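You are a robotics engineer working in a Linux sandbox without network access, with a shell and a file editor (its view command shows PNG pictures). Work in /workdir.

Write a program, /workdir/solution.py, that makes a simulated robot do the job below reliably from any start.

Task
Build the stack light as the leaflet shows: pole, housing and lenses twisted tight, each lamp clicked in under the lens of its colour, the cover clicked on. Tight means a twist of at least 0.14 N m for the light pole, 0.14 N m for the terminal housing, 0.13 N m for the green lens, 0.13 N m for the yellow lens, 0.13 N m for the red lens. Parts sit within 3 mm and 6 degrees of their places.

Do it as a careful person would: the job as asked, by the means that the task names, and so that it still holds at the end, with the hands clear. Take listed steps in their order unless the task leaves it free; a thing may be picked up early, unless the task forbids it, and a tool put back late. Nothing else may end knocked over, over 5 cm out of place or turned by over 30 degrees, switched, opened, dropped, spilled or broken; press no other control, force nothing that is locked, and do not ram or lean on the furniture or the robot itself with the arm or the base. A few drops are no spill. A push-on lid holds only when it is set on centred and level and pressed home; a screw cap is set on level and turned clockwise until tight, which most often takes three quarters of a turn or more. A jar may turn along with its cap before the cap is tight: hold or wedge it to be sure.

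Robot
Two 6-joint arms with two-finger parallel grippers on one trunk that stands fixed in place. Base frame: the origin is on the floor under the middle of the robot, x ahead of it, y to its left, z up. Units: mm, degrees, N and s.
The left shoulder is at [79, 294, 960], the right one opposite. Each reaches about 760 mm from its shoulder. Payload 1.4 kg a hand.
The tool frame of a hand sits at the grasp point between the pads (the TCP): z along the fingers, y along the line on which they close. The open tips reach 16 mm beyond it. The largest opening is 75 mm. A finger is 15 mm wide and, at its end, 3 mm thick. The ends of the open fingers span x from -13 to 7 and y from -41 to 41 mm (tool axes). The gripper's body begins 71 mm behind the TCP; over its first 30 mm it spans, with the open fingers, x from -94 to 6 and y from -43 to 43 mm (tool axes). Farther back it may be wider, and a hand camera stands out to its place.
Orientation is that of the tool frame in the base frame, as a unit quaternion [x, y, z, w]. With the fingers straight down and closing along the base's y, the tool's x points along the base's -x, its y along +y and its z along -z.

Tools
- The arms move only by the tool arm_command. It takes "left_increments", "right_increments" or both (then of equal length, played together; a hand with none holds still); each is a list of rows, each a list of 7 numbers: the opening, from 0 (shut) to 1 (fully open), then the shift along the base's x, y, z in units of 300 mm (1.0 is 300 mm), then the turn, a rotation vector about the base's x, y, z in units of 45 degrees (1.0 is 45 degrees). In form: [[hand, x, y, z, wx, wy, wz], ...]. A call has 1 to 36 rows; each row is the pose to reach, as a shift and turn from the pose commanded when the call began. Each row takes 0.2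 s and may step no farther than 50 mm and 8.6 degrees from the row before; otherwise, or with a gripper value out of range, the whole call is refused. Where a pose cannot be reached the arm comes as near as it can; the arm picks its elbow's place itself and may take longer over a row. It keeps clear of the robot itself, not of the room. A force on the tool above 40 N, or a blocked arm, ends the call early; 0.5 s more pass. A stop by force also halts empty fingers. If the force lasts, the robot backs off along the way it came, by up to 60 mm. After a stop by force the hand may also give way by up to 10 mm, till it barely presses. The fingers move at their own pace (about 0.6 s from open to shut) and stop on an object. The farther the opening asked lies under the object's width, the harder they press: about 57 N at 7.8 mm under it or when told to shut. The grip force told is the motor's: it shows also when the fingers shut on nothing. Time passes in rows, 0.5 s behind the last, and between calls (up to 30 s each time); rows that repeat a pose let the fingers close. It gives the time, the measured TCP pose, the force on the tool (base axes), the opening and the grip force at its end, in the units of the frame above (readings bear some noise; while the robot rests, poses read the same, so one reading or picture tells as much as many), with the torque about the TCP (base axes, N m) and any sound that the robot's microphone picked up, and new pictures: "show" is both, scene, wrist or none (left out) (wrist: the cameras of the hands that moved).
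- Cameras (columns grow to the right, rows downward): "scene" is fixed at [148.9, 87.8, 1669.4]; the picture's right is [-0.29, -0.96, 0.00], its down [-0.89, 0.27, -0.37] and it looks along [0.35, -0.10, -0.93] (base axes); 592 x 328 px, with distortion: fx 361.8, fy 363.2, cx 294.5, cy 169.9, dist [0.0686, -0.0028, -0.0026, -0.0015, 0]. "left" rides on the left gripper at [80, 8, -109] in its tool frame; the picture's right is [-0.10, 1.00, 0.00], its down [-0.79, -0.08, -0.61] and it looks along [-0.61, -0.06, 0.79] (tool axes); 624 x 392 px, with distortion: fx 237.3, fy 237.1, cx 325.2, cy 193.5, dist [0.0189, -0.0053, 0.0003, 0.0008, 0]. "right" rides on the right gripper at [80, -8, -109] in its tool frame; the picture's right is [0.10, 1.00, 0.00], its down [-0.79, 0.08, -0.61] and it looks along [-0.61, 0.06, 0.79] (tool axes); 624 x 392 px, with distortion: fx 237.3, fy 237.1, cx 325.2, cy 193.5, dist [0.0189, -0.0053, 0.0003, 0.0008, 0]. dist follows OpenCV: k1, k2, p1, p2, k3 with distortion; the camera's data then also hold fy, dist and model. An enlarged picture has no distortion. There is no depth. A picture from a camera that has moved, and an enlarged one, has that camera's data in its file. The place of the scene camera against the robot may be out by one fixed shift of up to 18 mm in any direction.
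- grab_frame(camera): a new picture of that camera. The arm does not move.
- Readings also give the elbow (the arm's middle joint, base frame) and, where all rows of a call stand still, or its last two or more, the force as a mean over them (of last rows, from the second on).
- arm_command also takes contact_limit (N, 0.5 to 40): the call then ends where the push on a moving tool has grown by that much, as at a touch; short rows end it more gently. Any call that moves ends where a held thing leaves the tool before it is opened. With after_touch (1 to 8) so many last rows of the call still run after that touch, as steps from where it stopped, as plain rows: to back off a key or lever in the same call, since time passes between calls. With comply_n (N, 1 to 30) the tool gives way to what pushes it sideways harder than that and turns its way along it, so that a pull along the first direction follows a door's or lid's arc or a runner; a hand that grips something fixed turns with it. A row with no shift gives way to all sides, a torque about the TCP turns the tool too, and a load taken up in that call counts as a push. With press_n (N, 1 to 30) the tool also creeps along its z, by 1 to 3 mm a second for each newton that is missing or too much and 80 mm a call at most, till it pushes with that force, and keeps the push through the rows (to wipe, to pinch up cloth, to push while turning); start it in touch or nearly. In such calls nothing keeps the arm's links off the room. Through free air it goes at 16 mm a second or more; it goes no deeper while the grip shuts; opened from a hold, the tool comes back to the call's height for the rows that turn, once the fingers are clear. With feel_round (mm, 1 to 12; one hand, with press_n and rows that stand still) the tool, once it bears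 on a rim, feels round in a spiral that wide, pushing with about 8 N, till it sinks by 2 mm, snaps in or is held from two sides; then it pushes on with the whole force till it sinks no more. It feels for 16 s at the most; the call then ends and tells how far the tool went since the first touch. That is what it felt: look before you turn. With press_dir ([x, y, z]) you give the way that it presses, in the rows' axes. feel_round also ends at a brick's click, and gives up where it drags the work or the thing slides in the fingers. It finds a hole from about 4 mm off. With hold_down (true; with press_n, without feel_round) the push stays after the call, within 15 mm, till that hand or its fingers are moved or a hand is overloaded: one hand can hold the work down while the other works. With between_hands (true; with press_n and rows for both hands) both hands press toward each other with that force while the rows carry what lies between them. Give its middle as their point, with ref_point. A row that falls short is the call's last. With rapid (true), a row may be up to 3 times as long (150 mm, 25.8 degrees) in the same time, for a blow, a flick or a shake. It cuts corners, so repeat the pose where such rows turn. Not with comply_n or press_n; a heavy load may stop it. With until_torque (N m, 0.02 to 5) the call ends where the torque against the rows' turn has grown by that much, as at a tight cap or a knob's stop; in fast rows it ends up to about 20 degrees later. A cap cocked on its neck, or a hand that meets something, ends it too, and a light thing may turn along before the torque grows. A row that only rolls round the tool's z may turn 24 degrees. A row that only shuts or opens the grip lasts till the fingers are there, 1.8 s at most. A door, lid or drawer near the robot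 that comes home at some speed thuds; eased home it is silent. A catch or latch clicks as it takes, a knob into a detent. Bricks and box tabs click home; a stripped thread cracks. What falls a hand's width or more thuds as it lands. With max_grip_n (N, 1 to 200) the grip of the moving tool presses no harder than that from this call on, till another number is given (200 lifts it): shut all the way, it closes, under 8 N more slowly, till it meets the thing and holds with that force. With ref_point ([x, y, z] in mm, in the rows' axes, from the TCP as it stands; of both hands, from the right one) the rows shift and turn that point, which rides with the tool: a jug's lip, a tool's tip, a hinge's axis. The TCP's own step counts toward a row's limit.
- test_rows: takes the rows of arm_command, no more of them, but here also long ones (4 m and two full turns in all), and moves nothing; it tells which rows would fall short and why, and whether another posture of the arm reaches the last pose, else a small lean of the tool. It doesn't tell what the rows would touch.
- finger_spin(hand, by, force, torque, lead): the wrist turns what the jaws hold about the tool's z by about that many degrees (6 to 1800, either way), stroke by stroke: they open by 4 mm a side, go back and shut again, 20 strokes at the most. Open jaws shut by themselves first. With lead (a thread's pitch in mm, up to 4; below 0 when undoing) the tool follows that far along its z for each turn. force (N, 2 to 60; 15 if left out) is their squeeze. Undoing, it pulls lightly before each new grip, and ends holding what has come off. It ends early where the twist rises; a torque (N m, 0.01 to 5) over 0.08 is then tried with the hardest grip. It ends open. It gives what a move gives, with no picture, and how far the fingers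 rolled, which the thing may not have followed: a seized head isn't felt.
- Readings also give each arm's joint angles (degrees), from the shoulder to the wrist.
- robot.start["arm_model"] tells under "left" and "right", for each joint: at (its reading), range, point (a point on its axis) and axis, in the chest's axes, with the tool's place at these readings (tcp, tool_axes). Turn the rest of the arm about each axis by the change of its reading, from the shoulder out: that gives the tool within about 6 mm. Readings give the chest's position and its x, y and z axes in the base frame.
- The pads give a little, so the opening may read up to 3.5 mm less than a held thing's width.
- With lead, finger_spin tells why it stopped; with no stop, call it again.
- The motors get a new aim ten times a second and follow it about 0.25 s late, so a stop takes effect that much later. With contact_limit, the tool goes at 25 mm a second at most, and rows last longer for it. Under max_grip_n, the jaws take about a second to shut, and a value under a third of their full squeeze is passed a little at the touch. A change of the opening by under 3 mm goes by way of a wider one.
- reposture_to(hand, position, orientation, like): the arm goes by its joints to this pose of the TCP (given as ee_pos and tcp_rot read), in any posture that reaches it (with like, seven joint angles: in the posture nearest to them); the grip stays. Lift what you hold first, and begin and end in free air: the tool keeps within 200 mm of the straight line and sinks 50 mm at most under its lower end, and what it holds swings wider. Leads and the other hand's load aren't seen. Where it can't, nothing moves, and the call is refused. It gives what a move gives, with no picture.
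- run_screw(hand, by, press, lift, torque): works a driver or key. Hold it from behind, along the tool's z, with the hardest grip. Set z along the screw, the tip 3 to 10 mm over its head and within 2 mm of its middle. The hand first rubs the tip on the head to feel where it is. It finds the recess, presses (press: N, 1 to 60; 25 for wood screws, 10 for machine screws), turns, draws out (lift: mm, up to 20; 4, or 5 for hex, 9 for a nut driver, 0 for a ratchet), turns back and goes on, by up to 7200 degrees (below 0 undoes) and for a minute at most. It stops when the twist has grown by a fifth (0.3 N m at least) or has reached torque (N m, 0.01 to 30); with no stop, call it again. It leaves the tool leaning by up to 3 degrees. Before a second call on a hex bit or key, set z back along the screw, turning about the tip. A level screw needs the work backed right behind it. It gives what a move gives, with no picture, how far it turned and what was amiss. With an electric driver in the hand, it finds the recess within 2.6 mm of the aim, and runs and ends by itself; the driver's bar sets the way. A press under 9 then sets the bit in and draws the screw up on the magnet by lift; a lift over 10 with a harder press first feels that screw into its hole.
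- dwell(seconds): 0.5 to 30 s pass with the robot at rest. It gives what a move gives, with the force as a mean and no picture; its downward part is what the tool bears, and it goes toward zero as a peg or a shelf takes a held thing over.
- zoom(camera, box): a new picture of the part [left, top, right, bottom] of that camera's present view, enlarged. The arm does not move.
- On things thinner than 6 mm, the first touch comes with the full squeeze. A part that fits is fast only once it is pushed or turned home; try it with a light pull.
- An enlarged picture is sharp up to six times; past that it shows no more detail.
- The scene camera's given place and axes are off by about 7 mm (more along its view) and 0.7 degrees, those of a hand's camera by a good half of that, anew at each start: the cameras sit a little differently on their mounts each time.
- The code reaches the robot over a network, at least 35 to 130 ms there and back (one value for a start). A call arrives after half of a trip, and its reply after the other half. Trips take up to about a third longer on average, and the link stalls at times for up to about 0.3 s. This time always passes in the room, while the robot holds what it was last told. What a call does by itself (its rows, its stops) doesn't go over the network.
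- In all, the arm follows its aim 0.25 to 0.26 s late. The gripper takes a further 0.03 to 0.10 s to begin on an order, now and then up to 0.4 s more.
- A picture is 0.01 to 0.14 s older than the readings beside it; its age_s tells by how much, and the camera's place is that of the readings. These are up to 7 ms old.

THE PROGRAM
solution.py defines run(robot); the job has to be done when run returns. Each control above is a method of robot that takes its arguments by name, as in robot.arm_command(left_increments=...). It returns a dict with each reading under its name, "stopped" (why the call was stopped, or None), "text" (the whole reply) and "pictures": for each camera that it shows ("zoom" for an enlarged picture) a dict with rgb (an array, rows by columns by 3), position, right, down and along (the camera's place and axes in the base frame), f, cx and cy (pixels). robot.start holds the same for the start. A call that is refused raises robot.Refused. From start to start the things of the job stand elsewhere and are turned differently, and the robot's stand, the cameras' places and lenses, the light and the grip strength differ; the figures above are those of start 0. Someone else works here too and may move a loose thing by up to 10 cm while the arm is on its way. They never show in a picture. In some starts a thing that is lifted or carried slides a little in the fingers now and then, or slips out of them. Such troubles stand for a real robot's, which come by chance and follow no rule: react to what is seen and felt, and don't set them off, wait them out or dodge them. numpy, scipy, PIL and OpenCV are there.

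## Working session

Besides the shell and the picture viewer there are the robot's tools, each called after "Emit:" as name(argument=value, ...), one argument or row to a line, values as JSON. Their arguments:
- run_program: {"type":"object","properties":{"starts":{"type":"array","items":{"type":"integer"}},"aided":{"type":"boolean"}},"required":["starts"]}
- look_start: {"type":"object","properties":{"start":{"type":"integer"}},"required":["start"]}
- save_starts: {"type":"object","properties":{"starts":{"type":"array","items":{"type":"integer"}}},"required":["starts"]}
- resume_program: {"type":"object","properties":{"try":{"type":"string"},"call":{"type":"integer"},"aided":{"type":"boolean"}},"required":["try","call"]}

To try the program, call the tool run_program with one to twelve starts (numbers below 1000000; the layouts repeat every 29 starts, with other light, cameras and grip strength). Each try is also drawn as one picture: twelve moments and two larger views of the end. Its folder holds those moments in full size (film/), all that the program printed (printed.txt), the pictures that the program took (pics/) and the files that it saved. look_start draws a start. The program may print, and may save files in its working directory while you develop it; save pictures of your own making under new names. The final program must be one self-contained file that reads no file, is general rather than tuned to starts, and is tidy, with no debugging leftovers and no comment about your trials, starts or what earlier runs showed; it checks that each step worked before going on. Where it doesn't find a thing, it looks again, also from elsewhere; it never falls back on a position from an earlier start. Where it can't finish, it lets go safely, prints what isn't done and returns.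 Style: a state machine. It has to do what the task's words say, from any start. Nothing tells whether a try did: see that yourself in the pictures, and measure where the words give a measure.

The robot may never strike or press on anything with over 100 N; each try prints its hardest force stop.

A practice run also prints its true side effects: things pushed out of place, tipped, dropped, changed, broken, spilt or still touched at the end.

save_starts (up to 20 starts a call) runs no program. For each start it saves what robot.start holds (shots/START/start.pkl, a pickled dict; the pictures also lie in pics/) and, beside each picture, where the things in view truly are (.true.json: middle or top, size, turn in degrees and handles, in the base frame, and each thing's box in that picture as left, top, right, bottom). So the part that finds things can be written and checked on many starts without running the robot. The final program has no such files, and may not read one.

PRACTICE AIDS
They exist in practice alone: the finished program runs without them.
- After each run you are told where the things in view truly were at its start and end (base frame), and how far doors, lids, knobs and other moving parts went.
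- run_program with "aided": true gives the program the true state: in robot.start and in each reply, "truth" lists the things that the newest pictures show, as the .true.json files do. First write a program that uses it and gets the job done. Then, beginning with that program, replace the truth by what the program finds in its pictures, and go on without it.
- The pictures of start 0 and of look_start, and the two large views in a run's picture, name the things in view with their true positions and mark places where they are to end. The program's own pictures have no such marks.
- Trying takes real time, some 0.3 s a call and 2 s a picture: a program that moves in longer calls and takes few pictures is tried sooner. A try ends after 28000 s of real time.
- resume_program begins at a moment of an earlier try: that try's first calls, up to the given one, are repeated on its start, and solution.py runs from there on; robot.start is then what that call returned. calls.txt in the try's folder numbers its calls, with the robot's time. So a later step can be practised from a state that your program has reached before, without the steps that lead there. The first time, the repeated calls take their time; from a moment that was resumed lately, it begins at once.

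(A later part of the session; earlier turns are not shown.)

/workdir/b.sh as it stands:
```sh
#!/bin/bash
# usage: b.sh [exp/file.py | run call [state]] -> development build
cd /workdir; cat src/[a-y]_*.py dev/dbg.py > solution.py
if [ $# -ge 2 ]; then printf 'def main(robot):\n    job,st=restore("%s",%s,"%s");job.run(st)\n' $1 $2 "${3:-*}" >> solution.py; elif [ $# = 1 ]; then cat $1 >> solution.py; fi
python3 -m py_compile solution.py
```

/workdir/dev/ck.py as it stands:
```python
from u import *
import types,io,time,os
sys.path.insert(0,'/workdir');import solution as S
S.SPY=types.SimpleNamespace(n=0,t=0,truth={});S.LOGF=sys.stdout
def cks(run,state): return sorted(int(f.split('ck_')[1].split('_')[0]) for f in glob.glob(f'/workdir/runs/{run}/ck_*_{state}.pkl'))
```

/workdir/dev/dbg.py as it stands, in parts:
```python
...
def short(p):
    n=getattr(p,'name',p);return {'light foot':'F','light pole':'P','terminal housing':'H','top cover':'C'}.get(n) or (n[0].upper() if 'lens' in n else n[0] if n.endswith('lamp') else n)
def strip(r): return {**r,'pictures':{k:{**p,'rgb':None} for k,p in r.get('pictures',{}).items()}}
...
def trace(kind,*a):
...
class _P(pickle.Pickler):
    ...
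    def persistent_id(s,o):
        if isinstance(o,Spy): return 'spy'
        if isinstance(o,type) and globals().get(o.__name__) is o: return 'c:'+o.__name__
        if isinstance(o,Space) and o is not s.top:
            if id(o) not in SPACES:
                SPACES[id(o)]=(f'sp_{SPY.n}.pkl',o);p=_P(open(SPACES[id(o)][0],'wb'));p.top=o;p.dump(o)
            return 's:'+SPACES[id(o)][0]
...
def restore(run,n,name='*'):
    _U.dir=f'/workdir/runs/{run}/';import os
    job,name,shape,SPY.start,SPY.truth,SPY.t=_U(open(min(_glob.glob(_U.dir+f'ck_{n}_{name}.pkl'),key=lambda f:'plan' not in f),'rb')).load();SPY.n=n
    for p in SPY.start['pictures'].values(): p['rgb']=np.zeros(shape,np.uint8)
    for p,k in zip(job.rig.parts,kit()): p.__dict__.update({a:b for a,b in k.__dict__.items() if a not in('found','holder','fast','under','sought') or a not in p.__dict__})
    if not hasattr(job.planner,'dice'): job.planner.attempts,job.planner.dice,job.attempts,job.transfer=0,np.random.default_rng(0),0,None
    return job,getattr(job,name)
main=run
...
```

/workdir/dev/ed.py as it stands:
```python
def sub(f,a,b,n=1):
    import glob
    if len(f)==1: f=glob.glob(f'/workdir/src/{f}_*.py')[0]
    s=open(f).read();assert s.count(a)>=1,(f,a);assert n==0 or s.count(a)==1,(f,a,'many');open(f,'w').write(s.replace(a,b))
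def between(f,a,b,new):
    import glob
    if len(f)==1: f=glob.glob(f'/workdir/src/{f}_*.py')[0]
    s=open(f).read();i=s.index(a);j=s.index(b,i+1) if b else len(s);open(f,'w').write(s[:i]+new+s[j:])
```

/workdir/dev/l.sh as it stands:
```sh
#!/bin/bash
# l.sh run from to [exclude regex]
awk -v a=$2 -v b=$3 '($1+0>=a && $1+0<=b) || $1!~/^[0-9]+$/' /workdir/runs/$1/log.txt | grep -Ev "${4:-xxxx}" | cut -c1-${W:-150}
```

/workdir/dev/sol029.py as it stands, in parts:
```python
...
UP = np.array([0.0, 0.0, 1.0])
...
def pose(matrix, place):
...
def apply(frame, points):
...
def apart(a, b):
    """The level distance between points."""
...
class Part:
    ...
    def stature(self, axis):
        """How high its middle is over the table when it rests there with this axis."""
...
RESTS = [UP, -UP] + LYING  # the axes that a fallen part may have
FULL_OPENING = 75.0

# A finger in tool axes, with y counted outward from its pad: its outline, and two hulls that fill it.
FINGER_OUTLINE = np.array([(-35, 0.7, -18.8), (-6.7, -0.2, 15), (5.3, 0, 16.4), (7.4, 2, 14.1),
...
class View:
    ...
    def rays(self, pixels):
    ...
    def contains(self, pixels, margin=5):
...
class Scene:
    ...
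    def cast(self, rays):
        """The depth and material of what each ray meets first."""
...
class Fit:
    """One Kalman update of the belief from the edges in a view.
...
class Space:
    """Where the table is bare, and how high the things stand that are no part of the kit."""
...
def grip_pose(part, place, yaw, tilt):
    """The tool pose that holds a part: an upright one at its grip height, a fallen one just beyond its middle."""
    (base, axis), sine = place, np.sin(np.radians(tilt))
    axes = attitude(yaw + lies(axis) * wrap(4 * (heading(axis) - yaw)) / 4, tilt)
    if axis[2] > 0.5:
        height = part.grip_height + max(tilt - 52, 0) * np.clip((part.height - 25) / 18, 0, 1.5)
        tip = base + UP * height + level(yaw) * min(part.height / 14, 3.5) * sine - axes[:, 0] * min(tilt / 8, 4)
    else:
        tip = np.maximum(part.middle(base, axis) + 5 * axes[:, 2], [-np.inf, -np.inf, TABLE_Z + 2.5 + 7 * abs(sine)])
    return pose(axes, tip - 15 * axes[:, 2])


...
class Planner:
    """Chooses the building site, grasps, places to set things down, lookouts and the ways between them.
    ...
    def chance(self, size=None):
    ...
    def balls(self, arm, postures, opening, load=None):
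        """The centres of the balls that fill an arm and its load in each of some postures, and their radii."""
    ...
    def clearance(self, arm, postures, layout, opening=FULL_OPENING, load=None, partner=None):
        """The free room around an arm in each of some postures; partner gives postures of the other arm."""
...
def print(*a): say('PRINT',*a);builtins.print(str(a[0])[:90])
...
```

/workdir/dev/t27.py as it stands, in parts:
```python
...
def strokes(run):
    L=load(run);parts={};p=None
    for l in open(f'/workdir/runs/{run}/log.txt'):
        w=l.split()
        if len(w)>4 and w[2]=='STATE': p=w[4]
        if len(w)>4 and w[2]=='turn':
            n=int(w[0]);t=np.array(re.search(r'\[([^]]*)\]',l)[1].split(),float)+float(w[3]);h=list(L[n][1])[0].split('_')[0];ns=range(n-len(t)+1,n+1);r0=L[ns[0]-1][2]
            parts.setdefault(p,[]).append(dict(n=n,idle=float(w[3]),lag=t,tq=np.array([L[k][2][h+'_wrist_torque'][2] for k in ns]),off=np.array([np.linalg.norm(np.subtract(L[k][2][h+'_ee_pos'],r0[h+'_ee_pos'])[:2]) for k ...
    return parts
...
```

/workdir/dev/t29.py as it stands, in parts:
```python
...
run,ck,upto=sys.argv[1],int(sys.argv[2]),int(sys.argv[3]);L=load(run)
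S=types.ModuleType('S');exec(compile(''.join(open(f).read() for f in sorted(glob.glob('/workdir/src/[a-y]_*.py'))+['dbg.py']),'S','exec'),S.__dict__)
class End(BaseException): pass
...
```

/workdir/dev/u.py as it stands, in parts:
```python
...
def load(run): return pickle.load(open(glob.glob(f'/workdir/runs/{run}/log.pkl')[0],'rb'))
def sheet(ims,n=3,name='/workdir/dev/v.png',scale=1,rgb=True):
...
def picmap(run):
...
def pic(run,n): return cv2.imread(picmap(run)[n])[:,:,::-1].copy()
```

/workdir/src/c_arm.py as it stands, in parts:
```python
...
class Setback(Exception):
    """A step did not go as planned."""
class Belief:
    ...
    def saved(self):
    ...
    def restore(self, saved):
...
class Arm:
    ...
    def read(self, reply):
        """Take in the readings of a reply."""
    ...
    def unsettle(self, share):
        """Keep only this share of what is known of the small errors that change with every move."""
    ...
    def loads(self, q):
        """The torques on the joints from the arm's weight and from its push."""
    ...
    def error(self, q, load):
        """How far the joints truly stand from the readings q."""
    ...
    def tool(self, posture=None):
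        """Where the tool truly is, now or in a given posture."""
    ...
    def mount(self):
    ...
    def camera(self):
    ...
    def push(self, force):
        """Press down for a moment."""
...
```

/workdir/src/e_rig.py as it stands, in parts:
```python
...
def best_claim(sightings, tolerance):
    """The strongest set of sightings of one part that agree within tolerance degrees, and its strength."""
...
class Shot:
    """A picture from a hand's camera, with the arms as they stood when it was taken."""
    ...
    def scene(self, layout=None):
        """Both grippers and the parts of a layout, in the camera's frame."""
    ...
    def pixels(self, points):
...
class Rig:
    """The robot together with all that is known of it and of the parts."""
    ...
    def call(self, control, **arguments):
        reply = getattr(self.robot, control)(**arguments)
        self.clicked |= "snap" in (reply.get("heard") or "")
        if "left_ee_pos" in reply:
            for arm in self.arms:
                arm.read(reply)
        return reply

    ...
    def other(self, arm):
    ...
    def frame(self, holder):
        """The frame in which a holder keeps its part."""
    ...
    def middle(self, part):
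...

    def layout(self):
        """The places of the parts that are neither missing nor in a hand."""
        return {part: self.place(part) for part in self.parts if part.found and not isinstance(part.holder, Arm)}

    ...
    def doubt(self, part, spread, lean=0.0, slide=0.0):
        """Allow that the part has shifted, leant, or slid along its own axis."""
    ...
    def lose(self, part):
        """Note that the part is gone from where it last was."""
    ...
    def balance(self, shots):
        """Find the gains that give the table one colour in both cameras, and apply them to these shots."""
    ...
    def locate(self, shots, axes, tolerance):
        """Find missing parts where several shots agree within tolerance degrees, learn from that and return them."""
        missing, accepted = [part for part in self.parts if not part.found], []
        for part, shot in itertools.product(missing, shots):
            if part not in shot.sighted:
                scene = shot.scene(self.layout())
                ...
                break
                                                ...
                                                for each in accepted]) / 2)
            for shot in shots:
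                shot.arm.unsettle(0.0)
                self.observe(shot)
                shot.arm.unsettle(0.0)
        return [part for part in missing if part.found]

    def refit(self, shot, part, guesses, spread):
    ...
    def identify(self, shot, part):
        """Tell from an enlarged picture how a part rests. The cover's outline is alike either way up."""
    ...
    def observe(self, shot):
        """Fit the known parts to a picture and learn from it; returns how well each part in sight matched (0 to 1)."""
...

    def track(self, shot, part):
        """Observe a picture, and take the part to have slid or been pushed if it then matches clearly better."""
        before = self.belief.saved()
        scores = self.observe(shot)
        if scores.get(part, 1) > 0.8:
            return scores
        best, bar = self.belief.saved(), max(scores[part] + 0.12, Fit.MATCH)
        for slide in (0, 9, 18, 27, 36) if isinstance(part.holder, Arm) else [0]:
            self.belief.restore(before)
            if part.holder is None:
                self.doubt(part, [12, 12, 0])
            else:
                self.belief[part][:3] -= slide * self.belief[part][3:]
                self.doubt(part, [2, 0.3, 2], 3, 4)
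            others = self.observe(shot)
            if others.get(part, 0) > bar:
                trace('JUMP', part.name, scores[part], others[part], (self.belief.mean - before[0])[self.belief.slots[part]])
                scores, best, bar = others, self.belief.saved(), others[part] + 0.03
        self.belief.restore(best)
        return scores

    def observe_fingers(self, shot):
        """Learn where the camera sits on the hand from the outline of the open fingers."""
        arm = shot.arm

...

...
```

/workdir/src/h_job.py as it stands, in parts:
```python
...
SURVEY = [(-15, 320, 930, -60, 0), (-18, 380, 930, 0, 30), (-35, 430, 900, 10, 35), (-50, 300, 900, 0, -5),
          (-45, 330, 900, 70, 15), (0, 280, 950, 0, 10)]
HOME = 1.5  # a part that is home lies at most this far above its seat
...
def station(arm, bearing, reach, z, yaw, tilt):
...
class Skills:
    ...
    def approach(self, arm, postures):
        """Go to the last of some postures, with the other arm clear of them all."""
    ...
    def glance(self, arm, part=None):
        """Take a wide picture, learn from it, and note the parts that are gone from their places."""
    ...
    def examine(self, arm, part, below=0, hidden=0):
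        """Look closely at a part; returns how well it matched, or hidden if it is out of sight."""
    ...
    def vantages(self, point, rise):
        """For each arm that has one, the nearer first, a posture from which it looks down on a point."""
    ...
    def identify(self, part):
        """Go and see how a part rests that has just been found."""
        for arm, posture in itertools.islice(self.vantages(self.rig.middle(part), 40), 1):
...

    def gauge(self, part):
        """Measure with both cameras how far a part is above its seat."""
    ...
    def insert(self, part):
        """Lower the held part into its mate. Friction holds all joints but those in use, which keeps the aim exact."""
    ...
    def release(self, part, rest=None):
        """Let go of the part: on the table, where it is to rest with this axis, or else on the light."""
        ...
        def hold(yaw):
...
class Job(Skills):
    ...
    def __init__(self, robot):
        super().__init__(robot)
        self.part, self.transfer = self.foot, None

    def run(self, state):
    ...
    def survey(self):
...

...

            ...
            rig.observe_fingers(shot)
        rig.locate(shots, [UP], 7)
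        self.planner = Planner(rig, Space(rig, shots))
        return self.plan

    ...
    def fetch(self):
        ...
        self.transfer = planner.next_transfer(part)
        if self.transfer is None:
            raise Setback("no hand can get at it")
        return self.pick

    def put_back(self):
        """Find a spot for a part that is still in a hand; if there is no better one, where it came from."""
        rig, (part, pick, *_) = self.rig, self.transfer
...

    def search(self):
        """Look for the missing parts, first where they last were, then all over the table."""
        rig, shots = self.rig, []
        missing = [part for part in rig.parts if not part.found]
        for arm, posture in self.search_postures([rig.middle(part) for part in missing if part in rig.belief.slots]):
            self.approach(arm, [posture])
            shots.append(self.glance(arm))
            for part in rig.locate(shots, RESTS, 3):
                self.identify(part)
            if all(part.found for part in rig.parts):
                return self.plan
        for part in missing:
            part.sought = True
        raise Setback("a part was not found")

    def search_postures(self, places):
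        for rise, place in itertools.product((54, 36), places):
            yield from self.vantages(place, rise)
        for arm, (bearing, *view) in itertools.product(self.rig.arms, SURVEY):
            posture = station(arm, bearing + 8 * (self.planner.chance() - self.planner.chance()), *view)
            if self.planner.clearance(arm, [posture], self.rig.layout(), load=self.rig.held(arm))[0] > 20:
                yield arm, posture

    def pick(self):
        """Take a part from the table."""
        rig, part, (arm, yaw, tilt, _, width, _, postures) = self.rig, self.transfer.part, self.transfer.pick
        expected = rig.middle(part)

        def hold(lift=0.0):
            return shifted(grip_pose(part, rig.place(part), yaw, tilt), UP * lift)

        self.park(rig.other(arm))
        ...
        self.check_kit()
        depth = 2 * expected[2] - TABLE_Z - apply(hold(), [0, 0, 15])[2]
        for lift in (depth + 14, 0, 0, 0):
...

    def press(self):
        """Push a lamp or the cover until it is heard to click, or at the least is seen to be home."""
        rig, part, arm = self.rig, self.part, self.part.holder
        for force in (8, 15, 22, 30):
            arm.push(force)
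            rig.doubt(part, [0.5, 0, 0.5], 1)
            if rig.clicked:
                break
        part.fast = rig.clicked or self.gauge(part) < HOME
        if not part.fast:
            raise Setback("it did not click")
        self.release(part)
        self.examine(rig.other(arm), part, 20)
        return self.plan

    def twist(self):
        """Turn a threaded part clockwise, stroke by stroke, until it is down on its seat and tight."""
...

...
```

```bash
cd /workdir/dev && cat > t31.py <<'P'
from ck import *
job,st=S.restore('029_start219',30,'plan');rig,pl=job.rig,job.planner;L=load('029_start219')
def setq(a,q): a.q=q-a.error(a.q,a.load);a.load=a.loads(a.q);a.q=q-a.error(a.q,a.load)
X=np.arange(860,179,-40);Y=np.arange(520,-521,-40);P=np.array([[(x,y,765) for y in Y] for x in X],float)
def cover(views):
    n=np.zeros(P.shape[:2],int)
    for a in rig.arms:
        for v in views:
            q=S.station(a,*v);setq(rig.other(a),S.station(rig.other(a),*S.PARK));setq(a,q);sh=S.Shot(a,L[0][2]['pictures'][a.hand]);ok=True
            for d in ([25,0,25],[-25,0,25],[0,25,-25],[0,-25,-25]):
                px=sh.pixels(P+d);ok&=sh.view.contains(px)&(sh.scene().cast(sh.view.rays(px))[1]==S.TABLE)
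                eye=a.camera()[:3,3];t=(865-(P+d)[...,2])/(eye[2]-(P+d)[...,2]);ok&=(P+d)[...,0]+t*(eye[0]-(P+d)[...,0])>180
            n+=ok&(np.linalg.norm(P-eye,axis=2)<750)
    return n
def show(n):
    print('    ',''.join(f'{y//10:4d}' for y in Y[::2]))
    for x,r in zip(X,n): print(f'{x:4d}  ',''.join(f'{min(v,9):2d}' for v in r))
if __name__=='__main__':
    show(cover(S.SURVEY+[S.PARK]))
    a=rig.arms[0]
    for v in S.SURVEY: q=S.station(a,*v);print(v,q,(a.tool(q)@a.mount())[:3,3])
P
python3 t31.py; python3 - <<'P'
import sys;sys.path.insert(0,'/workdir/dev')
from u import *
m=picmap('029_start219');ns=[n for n in m if n<=30]
sheet([pic('029_start219',n)[::-1,::-1] for n in ns],4,scale=.6)
P
```

```text
       52  44  36  28  20  12   4  -4 -12 -20 -28 -36 -44 -52
 860    1 2 2 3 3 5 6 6 6 5 4 8 7 6 7 7 6 3 3 4 3 4 4 3 1 1 1
 820    2 2 2 3 4 6 7 7 6 6 6 7 8 5 7 6 8 7 5 6 6 6 4 3 2 2 2
 780    2 2 2 4 4 6 7 7 6 8 6 7 7 6 7 7 8 7 6 7 7 5 5 3 2 2 2
 740    1 2 2 4 4 5 7 7 6 9 8 6 7 6 8 6 9 9 7 8 7 7 3 2 2 2 2
 700    1 3 3 2 5 5 7 7 9 8 9 7 7 6 7 9 9 9 9 8 7 7 5 3 3 3 2
 660    1 2 3 3 5 5 7 9 9 9 9 9 5 6 7 9 9 9 9 9 8 6 5 3 3 3 2
 620    3 2 3 4 5 6 6 9 9 9 9 8 6 7 7 9 9 9 9 9 9 7 5 4 3 2 2
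 580    3 3 2 4 5 5 7 9 9 9 9 8 8 8 9 8 9 9 9 9 8 5 5 4 3 2 3
 540    3 3 3 3 5 5 6 7 9 9 9 9 8 8 8 9 9 9 9 9 6 5 5 3 3 3 3
 500    4 3 3 3 4 4 5 6 9 8 9 9 9 8 9 9 9 9 9 8 6 4 4 3 4 3 4
 460    4 4 4 3 3 3 5 5 7 8 8 9 9 9 9 9 9 9 9 6 5 4 4 3 4 4 4
 420    3 4 4 3 3 3 3 4 4 7 7 9 9 9 9 9 9 7 5 4 3 2 4 4 4 4 4
 380    2 2 2 2 2 2 4 5 4 5 6 7 8 9 8 8 8 6 4 4 4 3 3 2 2 2 2
 340    1 2 2 2 2 2 2 3 4 4 6 6 6 6 5 6 6 4 4 3 2 2 2 2 2 2 2
 300    0 0 0 1 1 1 1 2 2 3 3 4 5 4 3 3 4 4 4 3 1 1 1 1 1 1 1
 260    0 0 0 0 0 1 1 2 2 3 3 2 1 2 1 2 3 3 2 2 1 1 1 1 0 0 0
 220    0 0 0 0 0 0 0 2 2 1 2 2 2 2 2 2 2 1 2 2 1 1 0 0 0 0 0
 180    0 0 0 0 0 0 0 1 1 1 1 1 1 2 2 1 1 1 1 1 0 0 0 0 0 0 0
(-15, 320, 930, -60, 0) [ 21.35  16.63  96.9   66.48  90.   -53.65] [ 363.96  301.12 1039.  ]
(-18, 380, 930, 0, 30) [ 17.99   7.26 110.7   32.04  90.    -0.01] [314.02 230.06 982.26]
(-35, 430, 900, 10, 35) [ 36.58  16.39 108.5   20.67  96.61   9.53] [308.49 116.35 941.29]
(-50, 300, 900, 0, -5) [49.99 22.7  96.73 65.57 90.   -0.01] [ 220.58  133.09 1013.86]
(-45, 330, 900, 70, 15) [ 45.08  13.37 106.8   54.62 104.08  69.44] [201.47  29.18 981.63]
(0, 280, 950, 0, 10) [ -0.01   2.4  108.09  59.5   90.    -0.01] [ 247.92  309.17 1040.89]
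```

View /workdir/dev/v.png

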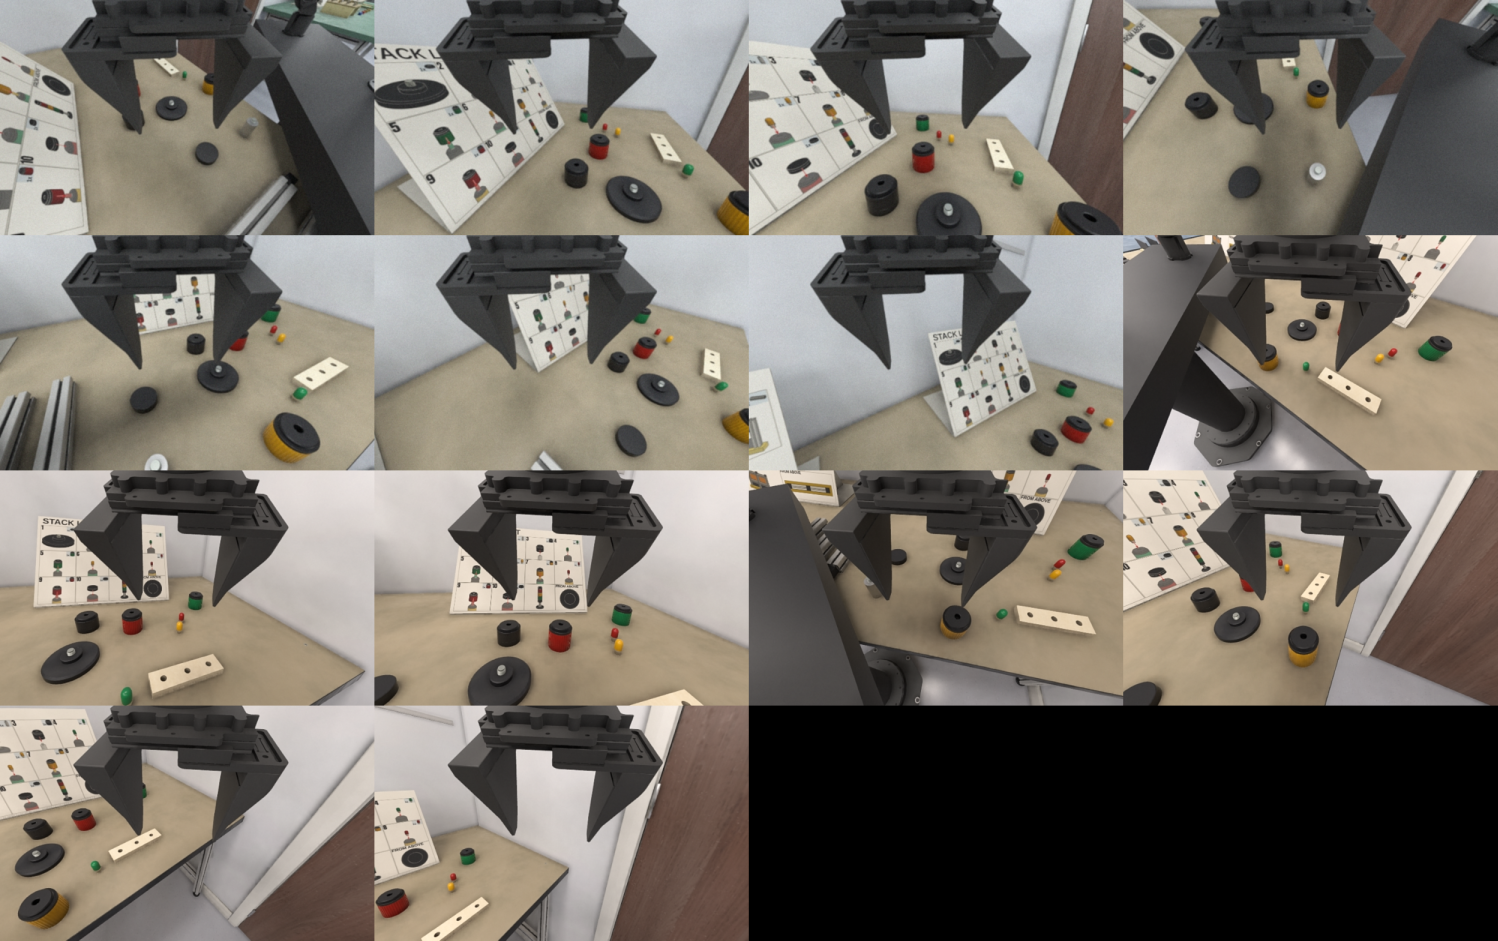

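```bash
cd /workdir/dev && cat > t32.py <<'P'
from u import *
import re
np.set_printoptions(precision=0,suppress=True,linewidth=200)
for f in sorted(glob.glob('/workdir/runs/0[2-9][0-9]_*/log.txt')):
    T=open(f).read().split('\n');run=f.split('/')[3]
    for i,l in enumerate(T):
        if 'PRINT' in l and 'left the tool' in l:
            L=load(run);n=int(l.split()[0])
            while not (L[n][2] and L[n][2]['stopped']): n-=1
            h=re.search(r'\((\w+) hand',l)[1];row=int(re.search(r'row (\d+)',l)[1]);R=np.array(L[n][1][h+'_increments'])[:,1:4]*300;k=n-1
            while h+'_ee_pos' not in L[k][2]: k-=1
            p0=np.array(L[k][2][h+'_ee_pos']);cl=[x for x in T[:i] if ' clasp ' in x][-1];c=int(cl.split()[0])
            cla=next((x for x in T[i:] if ' claim ' in x),'')
            print(run,l.split()[3:6],'dt %.1f'%(L[n][2]['time']-L[c][2]['time']),'row',row,'/',len(R),'from',p0,'at',np.array(L[n][2][h+'_ee_pos']),'to',p0+R[-1],'v',(R[max(row-3,1)]-R[max(row-4,0)])*5,'|',' '.join(cla.split()[3:])[:60])
P
python3 t32.py; W=150 ./l.sh 029_start216 214 228
```

```text
022_start5 ['pick', '(terminal', 'housing):'] dt 4.5 row 10 / 10 from [ 290. -124.  772.] at [ 293. -124.  840.] to [ 290. -122.  841.] v [-1.  2.  9.] | H 5 0.64 [ 274.45 -254.36 760. ]
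022_start7 ['pick', '(light', 'pole):'] dt 3.6 row 10 / 10 from [475.  86. 784.] at [478.  87. 856.] to [475.  85. 854.] v [-0. -1. 12.] | P 2 1.43 [481.53 76.93 769.5 ]
026_start19 ['pick', '(light', 'foot):'] dt 2.4 row 10 / 10 from [592.  39. 777.] at [605.  36. 865.] to [608.  31. 892.] v [-1.  1. 12.] | F 2 1.16 [598.53 49.6 754.5 ] [0. 0. 1.]
026_start19 ['set_down', '(light', 'foot):'] dt 4.9 row 8 / 8 from [269. -45. 846.] at [329.  70. 863.] to [320.  87. 837.] v [ 5. 37. -4.] | F 2 1.22 [304.56 24.24 754.5 ] [0. 0. 1.]
026_start19 ['set_on', '(terminal', 'housing):'] dt 5.0 row 10 / 15 from [ 396. -105.  843.] at [355.  22. 909.] to [301. 110. 906.] v [-54. 106.  17.] | g 2 0.82 [364.85 141.69 747.85] [-0.5 0.87 0. ]
026_start24 ['set_down', '(light', 'foot):'] dt 3.5 row 1 / 15 from [511.  72. 884.] at [512.  72. 884.] to [379. 252. 864.] v [ 22.  40. 134.] | F 2 1.43 [496.3 80.07 754.5 ] [0. 0. 1.]
027_start27 ['set_down', '(light', 'foot):'] dt 13.2 row 32 / 33 from [557. -21. 922.] at [358. 381. 868.] to [351. 390. 829.] v [-38.  -3. -47.] | F 3 1.12 [372.47 377.91 754.5 ] [0. 0. 1.]
028_start209 ['set_on', '(top', 'cover):'] dt 5.7 row 13 / 17 from [323. 226. 826.] at [ 327.  166. 1063.] to [ 280.  118. 1067.] v [ -65. -116.   10.] | C 2 1.28 [345.85 231.08 747.5 ] [-0. -0. -1.]
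029_start216 ['set_on', '(terminal', 'housing):'] dt 5.0 row 9 / 12 from [400. -27. 837.] at [339. 106. 899.] to [316. 134. 900.] v [-68. 106.  22.] | 
214 446s settle l [ 0.    0.06 -0.28 -0.14 -0.06  0.03] [ 1.44 -1.7   0.99] 2.0 [11.06  5.08  0.89] -0.0
215 449s settle l [ 0.01  0.03  0.46 -0.32 -0.02 -0.01] [-1.41  1.23 -2.03] 2.0 [11.    5.03  0.87] -0.0
216 453s settle l [ 0.02 -0.13 -0.02 -0.1  -0.1   0.03] [ 0.37 -1.01  1.21] 2.0 [11.02  5.07  0.88] -0.0
217 453s obs left x2.4 H0.78 g0.93 G1.00 R1.00
217 453s obs left x2.4 H0.79 g0.93 G1.00 R1.00
217 453s pickmiss [-0.68 -0.76  0.55]
218 455s clasp 48.3 50.1
219 458s STATE set_on H  
220 460s REPLY ['heard: thud', 'stopped in row 9 (left hand): the held thing left the tool; the commanded pose is now the measured one']
222 462s PRINT set_on (terminal housing): stopped in row 9 (left hand): the held thing left the tool; the commanded pose is now the measured one
222 462s STATE recover H  
224 465s STATE plan H  
224 465s STATE search H  
226 467s obs left x1.0 F0.98 P0.99 G1.00 Y0.97 C1.00
228 481s obs right x1.0 F1.00 P0.98 g1.00 G0.97 y0.81 Y0.95 r1.00 R1.00
```

```bash
cd /workdir/dev && cat > t33.py <<'P'
from t31 import *
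import itertools
n0=cover(S.SURVEY+[S.PARK]);a=rig.arms[0];C=[]
W=(P[...,0]>200)*(abs(P[...,1])<420)*np.where(abs(P[...,1])<220,1,.4)
for v in itertools.product((-70,-55,-40,-25,-10),(280,330,380),(930,980),(-100,-75,-50,-25,0,25,50,75,100),(-25,-12,0,15)):
    q=S.station(a,*v)
    if q is None or min((q-a.chain.low).min(),(a.chain.high-q).min())<7: continue
    c,r=pl.balls(a,[q],75)
    if (c[0,:,0]+r).max()>450 or pl.clearance(a,[q],{},partner=[S.station(rig.arms[1],*S.PARK)])[0]<45: continue
    C.append((v,cover([v])))
print(len(C))
val=lambda n:(W*(1-.55**n)).sum()
for _ in range(3):
    C.sort(key=lambda c:-val(n0+c[1]));print([(v,round(val(n0+n)-val(n0),1)) for v,n in C[:4]]);n0=n0+C[0][1]
    if _==1: show(n0)
P
time python3 t33.py | cut -c1-200
```

```text
447
[((-55, 280, 980, 50, 0), 13.1), ((-55, 330, 980, 50, 0), 12.3), ((-40, 280, 980, 25, 0), 11.6), ((-55, 330, 930, 50, -12), 11.4)]
[((-10, 280, 980, -25, 15), 4.7), ((-10, 280, 930, -25, 15), 4.4), ((-40, 280, 980, 0, 15), 4.4), ((-55, 380, 930, 100, 15), 4.3)]
       52  44  36  28  20  12   4  -4 -12 -20 -28 -36 -44 -52
 860    2 3 3 4 4 6 7 7 6 5 4 8 8 7 7 7 6 3 3 5 4 5 5 4 2 2 2
 820    2 3 3 4 5 7 8 8 6 6 6 7 9 7 9 6 8 7 5 7 7 7 5 4 3 3 3
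 780    2 3 3 5 5 7 8 8 6 8 6 9 9 8 9 8 9 7 6 8 8 6 6 4 3 3 3
 740    1 3 3 5 5 6 8 8 6 9 9 8 9 8 9 8 9 9 7 9 8 8 4 3 3 3 3
 700    1 4 5 3 6 6 8 8 9 9 9 9 9 8 9 9 9 9 9 9 8 8 6 4 5 4 3
 660    2 4 5 5 6 6 8 9 9 9 9 9 7 8 9 9 9 9 9 9 9 7 6 4 5 5 3
 620    4 4 5 6 6 7 7 9 9 9 9 9 9 9 9 9 9 9 9 9 9 8 6 6 5 4 4
 580    4 5 4 6 7 6 8 9 9 9 9 9 9 9 9 9 9 9 9 9 9 6 7 6 5 4 5
 540    4 5 6 6 7 7 7 8 9 9 9 9 9 9 9 9 9 9 9 9 7 6 7 6 6 5 4
 500    4 4 6 6 7 6 6 7 9 9 9 9 9 9 9 9 9 9 9 9 7 7 7 6 7 5 5
 460    4 6 6 5 6 6 7 6 8 9 9 9 9 9 9 9 9 9 9 8 9 8 7 6 6 6 5
 420    4 5 6 5 5 7 7 8 6 9 9 9 9 9 9 9 9 9 8 8 7 6 7 6 6 6 5
 380    2 3 4 4 4 5 8 9 8 7 9 9 9 9 9 9 9 9 8 8 8 6 5 4 4 4 3
 340    1 2 3 4 4 5 5 7 8 8 9 9 9 9 9 9 9 7 8 7 5 5 5 4 4 3 2
 300    0 0 0 3 4 4 4 5 6 7 7 8 9 8 7 7 8 8 8 6 4 4 4 3 3 1 1
 260    0 0 0 0 3 4 4 5 5 7 7 6 5 6 5 6 7 7 5 5 4 4 4 2 0 0 0
 220    0 0 0 0 1 3 3 5 5 4 5 6 6 6 6 6 6 4 5 5 4 4 2 1 0 0 0
 180    0 0 0 0 0 0 0 1 1 1 1 2 3 4 4 3 2 2 2 2 1 1 0 0 0 0 0
[((-55, 380, 930, 25, 15), 2.6), ((-40, 280, 980, 0, 15), 2.5), ((-40, 330, 980, 0, 15), 2.5), ((-55, 380, 980, 25, 15), 2.5)]
real	0m27.707s
user	0m27.717s
sys	0m2.603s
```

```bash
cd /workdir/dev && python3 - <<'P'
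from ed import *
between('e','    def track(self, shot, part):','    def observe_fingers','''    def track(self, shot, part):
        """Observe a picture, and take the part to have slid or been pushed if it then matches clearly better."""
        before = self.belief.saved()
        scores = self.observe(shot)
        if scores.get(part, 1) > 0.8:
            return scores
        held, best, bar = isinstance(part.holder, Arm), self.belief.saved(), max(scores[part] + 0.12, Fit.MATCH)
        slides = range(9, int(self.purchase(part)) + 5, 9) if held and scores[part] < 0.65 else []
        for slide in (0, *slides):
            self.belief.restore(before)
            if part.holder is None:
                self.doubt(part, [12, 12, 0])
            else:
                self.belief[part][:3] -= slide * self.frame(part.holder)[2, :3]
                self.doubt(part, [2, 0.3, 2], 3, 4)
            others = self.observe(shot)
            if others.get(part, 0) > (max(bar, 0.72) if slide else bar) and not (held and self.purchase(part) < -3):
                trace('JUMP', part.name, scores[part], others[part], (self.belief.mean - before[0])[self.belief.slots[part]])
                scores, best, bar = others, self.belief.saved(), others[part] + 0.03
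        self.belief.restore(best)
        return scores

''')
sub('e','''    def layout(self):
''','''    def purchase(self, part):
        """How far the fingertips reach down past the top of a held part."""
        return (self.middle(part) - apply(part.holder.tool(), TIP))[2] + part.stature(self.place(part)[1])

    def layout(self):
''')
sub('b','''FULL_OPENING = 75.0
''','''FULL_OPENING = 75.0
TIP = np.array([0, 0, 15])  # between the fingertips, in tool axes
''')
sub('g','return pose(axes, tip - 15 * axes[:, 2])','return pose(axes, tip - axes @ TIP)')
sub('h','apply(hold(), [0, 0, 15])','apply(hold(), TIP)')
sub('e','''            for shot in shots:
                shot.arm.unsettle(0.0)
                self.observe(shot)
                shot.arm.unsettle(0.0)
        return [part for part in missing if part.found]
''','''            self.confirm(shots, {each.part for each in accepted})
        return [part for part in missing if part.found]

    def confirm(self, shots, parts):
        """Observe some shots, and drop those of some newly found parts whose outlines don't match."""
        matches = []
        for shot in shots:
            shot.arm.unsettle(0.0)
            matches.append(self.observe(shot))
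            shot.arm.unsettle(0.0)
        for part in parts:
            if np.median([scores[part] for scores in matches if part in scores] or 0) < Fit.MATCH:
                self.lose(part)
''')
sub('h','''          (-45, 330, 900, 70, 15), (0, 280, 950, 0, 10)]''','''          (-45, 330, 900, 70, 15), (-55, 280, 980, 50, 0), (-10, 280, 980, -25, 15), (0, 280, 950, 0, 10)]''')
between('h','    def press(self):','    def twist','''    def press(self):
        """Push a lamp or the cover until it has clicked home."""
        rig, part, arm = self.rig, self.part, self.part.holder
        for force in (8, 15, 22):
            arm.push(force)
            if rig.clicked:
                break
        else:
            raise Setback("it did not click")
        part.fast = True
        self.release(part)
        self.gauge(part)
        return self.plan

''')
sub('h','''        self.part, self.transfer = self.foot, None
''','''        self.part, self.transfer, self.overview = self.foot, None, []
''')
sub('h','''        self.planner = Planner(rig, Space(rig, shots))
''','''        self.planner, self.overview = Planner(rig, Space(rig, shots)), shots
''')
sub('h','''        if self.transfer is None:
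            raise Setback("no hand can get at it")
''','''        if self.transfer is None:
            if part.holder is None:
                self.identify(part)
            raise Setback("no hand can get at it")
        self.overview = []
''')
sub('h','"""Go and see how a part rests that has just been found."""','"""Go and see where and how a part rests on the table."""')
between('h','    def search(self):','    def pick(self):','''    def search(self):
        """Look for the missing parts. One that the survey overlooked is then taken off the map of foreign things."""
        rig, shots = self.rig, []
        missing = [part for part in rig.parts if not part.found]
        for arm, posture in self.search_postures(missing, shots):
            self.approach(arm, [posture])
            shots.append(self.glance(arm))
            for part in rig.locate(shots, RESTS, 3):
                self.identify(part)
                if self.overview:
                    self.planner.space = Space(rig, self.overview)
            if all(part.found for part in rig.parts):
                return self.plan
        for part in missing:
            part.sought = True
        raise Setback("a part was not found")

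    def search_postures(self, missing, shots):
        """Views of where some parts last were, then of all the table, then of what in the shots is most like them."""
        rig = self.rig
        for rise, place in itertools.product((54, 36), [rig.middle(part) for part in missing if part in rig.belief.slots]):
            yield from self.vantages(place, rise)
        for arm, (bearing, *view) in itertools.product(rig.arms, SURVEY):
            posture = station(arm, bearing + 8 * (self.planner.chance() - self.planner.chance()), *view)
            if self.planner.clearance(arm, [posture], rig.layout(), load=rig.held(arm))[0] > 20:
                yield arm, posture
        clues = [each for shot in shots for part in missing if not part.found for each in shot.sighted.get(part, [])]
        for clue in sorted(clues, key=lambda each: -each.score)[:3]:
            yield from self.vantages(clue.middle, 45)

''')
sub('dbg.py',"        if isinstance(o,Spy): return 'spy'\n","        if isinstance(o,(Spy,Shot)): return 'spy'\n")
P
cd .. && ./b.sh; cd dev; python3 t29.py 028_start210 65 68 | grep JUMP; python3 t29.py 028_start211 39 44 | grep JUMP;python3 t29.py 027_start107 218 223 | grep JUMP; ls ../runs/029_start222/ck_6[23]* ../runs/029_start214/ck_7[23]* ../runs/029_start223/ck_23*
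```

```text
../runs/029_start214/ck_726_set_on.pkl
../runs/029_start222/ck_628_set_on.pkl
../runs/029_start223/ck_237_set_down.pklTraceback (most recent call last):
  File "/workdir/dev/t29.py", line 18, in <module>
    try: job.run(st)
         ~~~~~~~^^^^
  File "S", line 1845, in run
  File "S", line 2008, in set_on
  File "S", line 1982, in carry
  File "S", line 1686, in approach
  File "S", line 1668, in travel
  File "S", line 700, in run_through
  File "S", line 690, in follow
  File "S", line 675, in send
  File "S", line 1009, in call
AttributeError: 'Rig' object has no attribute 'clicked'
Traceback (most recent call last):
  File "/workdir/dev/t29.py", line 18, in <module>
    try: job.run(st)
         ~~~~~~~^^^^
  File "S", line 1845, in run
  File "S", line 1992, in set_down
  File "S", line 1982, in carry
  File "S", line 1686, in approach
  File "S", line 1668, in travel
  File "S", line 700, in run_through
  File "S", line 690, in follow
  File "S", line 675, in send
  File "S", line 1009, in call
AttributeError: 'Rig' object has no attribute 'clicked'
Traceback (most recent call last):
  File "/workdir/dev/t29.py", line 18, in <module>
    try: job.run(st)
         ~~~~~~~^^^^
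  File "S", line 1845, in run
  File "S", line 1992, in set_down
  File "S", line 1982, in carry
  File "S", line 1686, in approach
  File "S", line 1668, in travel
  File "S", line 700, in run_through
  File "S", line 690, in follow
  File "S", line 675, in send
  File "S", line 1009, in call
AttributeError: 'Rig' object has no attribute 'clicked'
```

```bash
cd /workdir/dev && python3 - <<'P'
from ed import *
sub('h','''        self.release(part)
        self.gauge(part)
        return self.plan
''','''        self.release(part)
        if max(self.examine(each, part, 20) for each in rig.arms) < Fit.MATCH / 2:
            rig.lose(part)
        return self.plan
''')
sub('dbg.py',"    return job,getattr(job,name)","    job.rig.__dict__.setdefault('clicked',False);job.overview=[];job.__dict__.setdefault('torques',[0.05]*20)\n    return job,getattr(job,name)")
P
cd .. && ./b.sh; cd dev; for a in "028_start210 65 68" "028_start211 39 44" "027_start107 218 223" "029_start222 628 636" "029_start214 726 741" "029_start223 237 241"; do echo $a; python3 t29.py $a 2>&1 | grep "JUMP\|Error"; done
cat > t34.py <<'P'
# survey offline on recorded pictures: claims and errors
from u import *
import os,types,re
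def one(run):
    L=load(run)
    S=types.ModuleType('S');src=''.join(open(f).read() for f in sorted(glob.glob('/workdir/src/[a-y]_*.py')))
    for p in sys.argv[2:]: a,b=p.split('=>');assert a in src;src=src.replace(a,b)
    exec(compile(src,'S','exec'),S.__dict__);out=[]
    def trace(k,*a):
        if k=='claim' and a[0][0].part.name=='light pole':
            rest=[e for e in a[2] if e.part is a[0][0].part and S.apart(e.middle,a[0][0].middle)>120]
            out.append(f'{len(a[0])} {a[1]:.2f} {a[0][0].middle[:2].round()} next {S.best_claim(rest,a[3])[1] if rest else 0:.2f}')
    S.trace=trace;rig=S.Rig(types.SimpleNamespace(start=L[0][2]));shots=[S.Shot(a,L[0][2]['pictures'][a.hand]) for a in rig.arms]
    end=int(re.search(r'(\d+) \d+s STATE plan',open(f'/workdir/runs/{run}/log.txt').read())[1])
    for n in range(1,end+1):
        r=L[n][2]
        if 'left_ee_pos' in r:
            for a in rig.arms: a.read(r)
        for h,p in r['pictures'].items(): shots.append(S.Shot(rig.arms[h=='right'],{**p,'rgb':pic(run,n)}))
    rig.balance(shots)
    for s in reversed(shots): rig.observe_fingers(s)
    rig.locate(shots,[S.UP],7)
    return run[4:]+' '+' '.join(out)+' missing '+str([p.name for p in rig.parts if not p.found])
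if __name__=='__main__':
    import multiprocessing as mp
    with mp.Pool(2) as P:
        for s in P.imap(one,sys.argv[1].split(',')): print(s)
P
export OMP_NUM_THREADS=1 OPENBLAS_NUM_THREADS=1; R=029_start219,026_start16,029_start216,029_start214,028_start211,029_start215; python3 t34.py $R; python3 t34.py $R 'bright < 0.35=>bright < 0.55'
```

```text
028_start210 65 68
67 149s JUMP light pole 0.52 0.92 [12.08 -0.01 25.25  0.01  0.   -0.  ]
67 149s JUMP light pole 0.92 0.96 [11.92  0.01 25.82  0.    0.   -0.  ]
028_start211 39 44
41 97s JUMP terminal housing 0.14 0.97 [12.7   1.32 23.6  -0.   -0.04  0.  ]
027_start107 218 223
220 469s JUMP terminal housing 0.11 0.98 [ 8.83  0.7  21.51  0.   -0.06 -0.  ]
029_start222 628 636
029_start214 726 741
029_start223 237 241
239 504s JUMP terminal housing 0.19 0.97 [ 5.56 -0.15 15.61  0.09  0.01 -0.04]
start219 7 0.80 [753.  15.] next 0.67 missing ['light pole']
start16 2 0.85 [228.  72.] next 0.60 missing []
start216 8 2.12 [282. -61.] next 0.75 missing []
start214 5 1.75 [ 285. -109.] next 0.82 missing []
start211 8 2.37 [317. 127.] next 0.80 missing []
start215 13 3.91 [354. -63.] next 1.00 missing []
start219 3 1.07 [231.  76.] next 0.82 missing []
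start16 3 1.03 [228.  72.] next 0.65 missing []
start216 8 2.31 [282. -61.] next 0.75 missing []
start214 5 1.75 [ 285. -109.] next 0.82 missing []
start211 8 2.37 [317. 127.] next 0.80 missing []
start215 13 3.91 [354. -63.] next 0.99 missing []
```

```bash
cd /workdir/dev && python3 - <<'P'
from ed import *
sub('b','bright < 0.35','bright < 0.55')
sub('h','''        rig.locate(shots, [UP], 7)
''','''        for tolerance in (7, 4, 3):
            rig.locate(shots, [UP], tolerance)
''')
P
cd .. && ./b.sh; cd dev; cat > t35.py <<'P'
from ck import *
R=[]
for d in sorted(glob.glob('/workdir/runs/02[6-9]_*')):
    run=d.split('/')[-1];job,st=S.restore(run,cks(run,'plan')[0],'plan');rig,pl=job.rig,job.planner;row=[]
    for a in rig.arms:
        V=[S.station(a,*v) for v in [S.PARK]+S.SURVEY+[S.PARK]]
        row.append([pl.clearance(a,np.linspace(p,q,15),rig.layout(),partner=[S.station(rig.other(a),*S.PARK)]).min() for p,q in zip(V,V[1:])])
    R.append(row)
R=np.array(R);print(R.min(0).round());print(np.median(R,0).round())
P
python3 t35.py
```

```text
[[ -3. -10. -10.  36.  36.  81.  41.  25.  25.]
 [109. 111.  96.  35.  35.  80.  91.  80.  80.]]
[[ 76.  75.  73.  49.  49.  93.  96.  69.  69.]
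 [115. 128. 110.  44.  44.  89. 101.  91.  91.]]
```

```bash
cd /workdir/dev && cat >> t35.py <<'P'
runs=[d.split('/')[-1] for d in sorted(glob.glob('/workdir/runs/02[6-9]_*'))]
for k in np.argsort(R[:,0].min(1))[:7]: print(runs[k],int(runs[k].split('start')[1])%29,R[k,0].round())
P
python3 t35.py | tail -7; python3 - <<'P'
import sys;sys.path.insert(0,'/workdir/dev')
from u import *
seen={}
for d in sorted(glob.glob('/workdir/runs/02[2-7]_*')):
    run=d.split('/')[-1]
    try: L=load(run)
    except Exception: continue
    for n in range(0,31):
        for t in ((L.get(n) or [0,0,None])[2] or {}).get('truth',[]):
            if t['name']=='stack light leaflet': seen[int(run.split('start')[1])]=t
for k in sorted(seen,key=lambda k:seen[k]['centre'][0]+seen[k]['centre'][1])[:6]: print(k,k%29,{a:b for a,b in seen[k].items() if a not in('box','name')})
P
```

```text
027_start105 18 [  1. -10. -10.  64.  64. 102.  41.  26.  30.]
029_start221 18 [ -3. -10. -10.  65.  65. 102.  41.  25.  25.]
028_start201 27 [13.  4.  4. 55. 55. 99. 57. 41. 41.]
026_start27 27 [13.  4.  4. 55. 55. 99. 56. 41. 41.]
027_start27 27 [13.  6.  6. 55. 55. 99. 56. 41. 41.]
029_start212 9 [75. 50. 50. 36. 36. 81. 93. 81. 81.]
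028_start211 8 [111. 126. 101.  36.  36.  81.  94.  82.  82.]
5 5 {'centre': [764.0, -18.0, 873.0], 'size': [420.0, 193.0, 265.0], 'yaw': -86.0, 'tilt': 0, 'foot_top_z': [740.0, 1005.0]}
101 14 {'centre': [795.0, -42.0, 873.0], 'size': [420.0, 193.0, 265.0], 'yaw': -90.0, 'tilt': 0, 'foot_top_z': [740.0, 1005.0]}
105 18 {'centre': [543.0, 304.0, 873.0], 'size': [420.0, 193.0, 265.0], 'yaw': -47.0, 'tilt': 0, 'foot_top_z': [740.0, 1005.0]}
27 27 {'centre': [662.0, 214.0, 873.0], 'size': [420.0, 193.0, 265.0], 'yaw': -39.0, 'tilt': 0, 'foot_top_z': [740.0, 1005.0]}
9 9 {'centre': [716.0, 166.0, 873.0], 'size': [420.0, 193.0, 265.0], 'yaw': -44.0, 'tilt': 0, 'foot_top_z': [740.0, 1005.0]}
15 15 {'centre': [769.0, 118.0, 873.0], 'size': [420.0, 193.0, 265.0], 'yaw': -59.0, 'tilt': 0, 'foot_top_z': [740.0, 1005.0]}
```

```bash
cd /workdir && ./b.sh && cp solution.py dev/sol030.py
```

```text
(no output)
```

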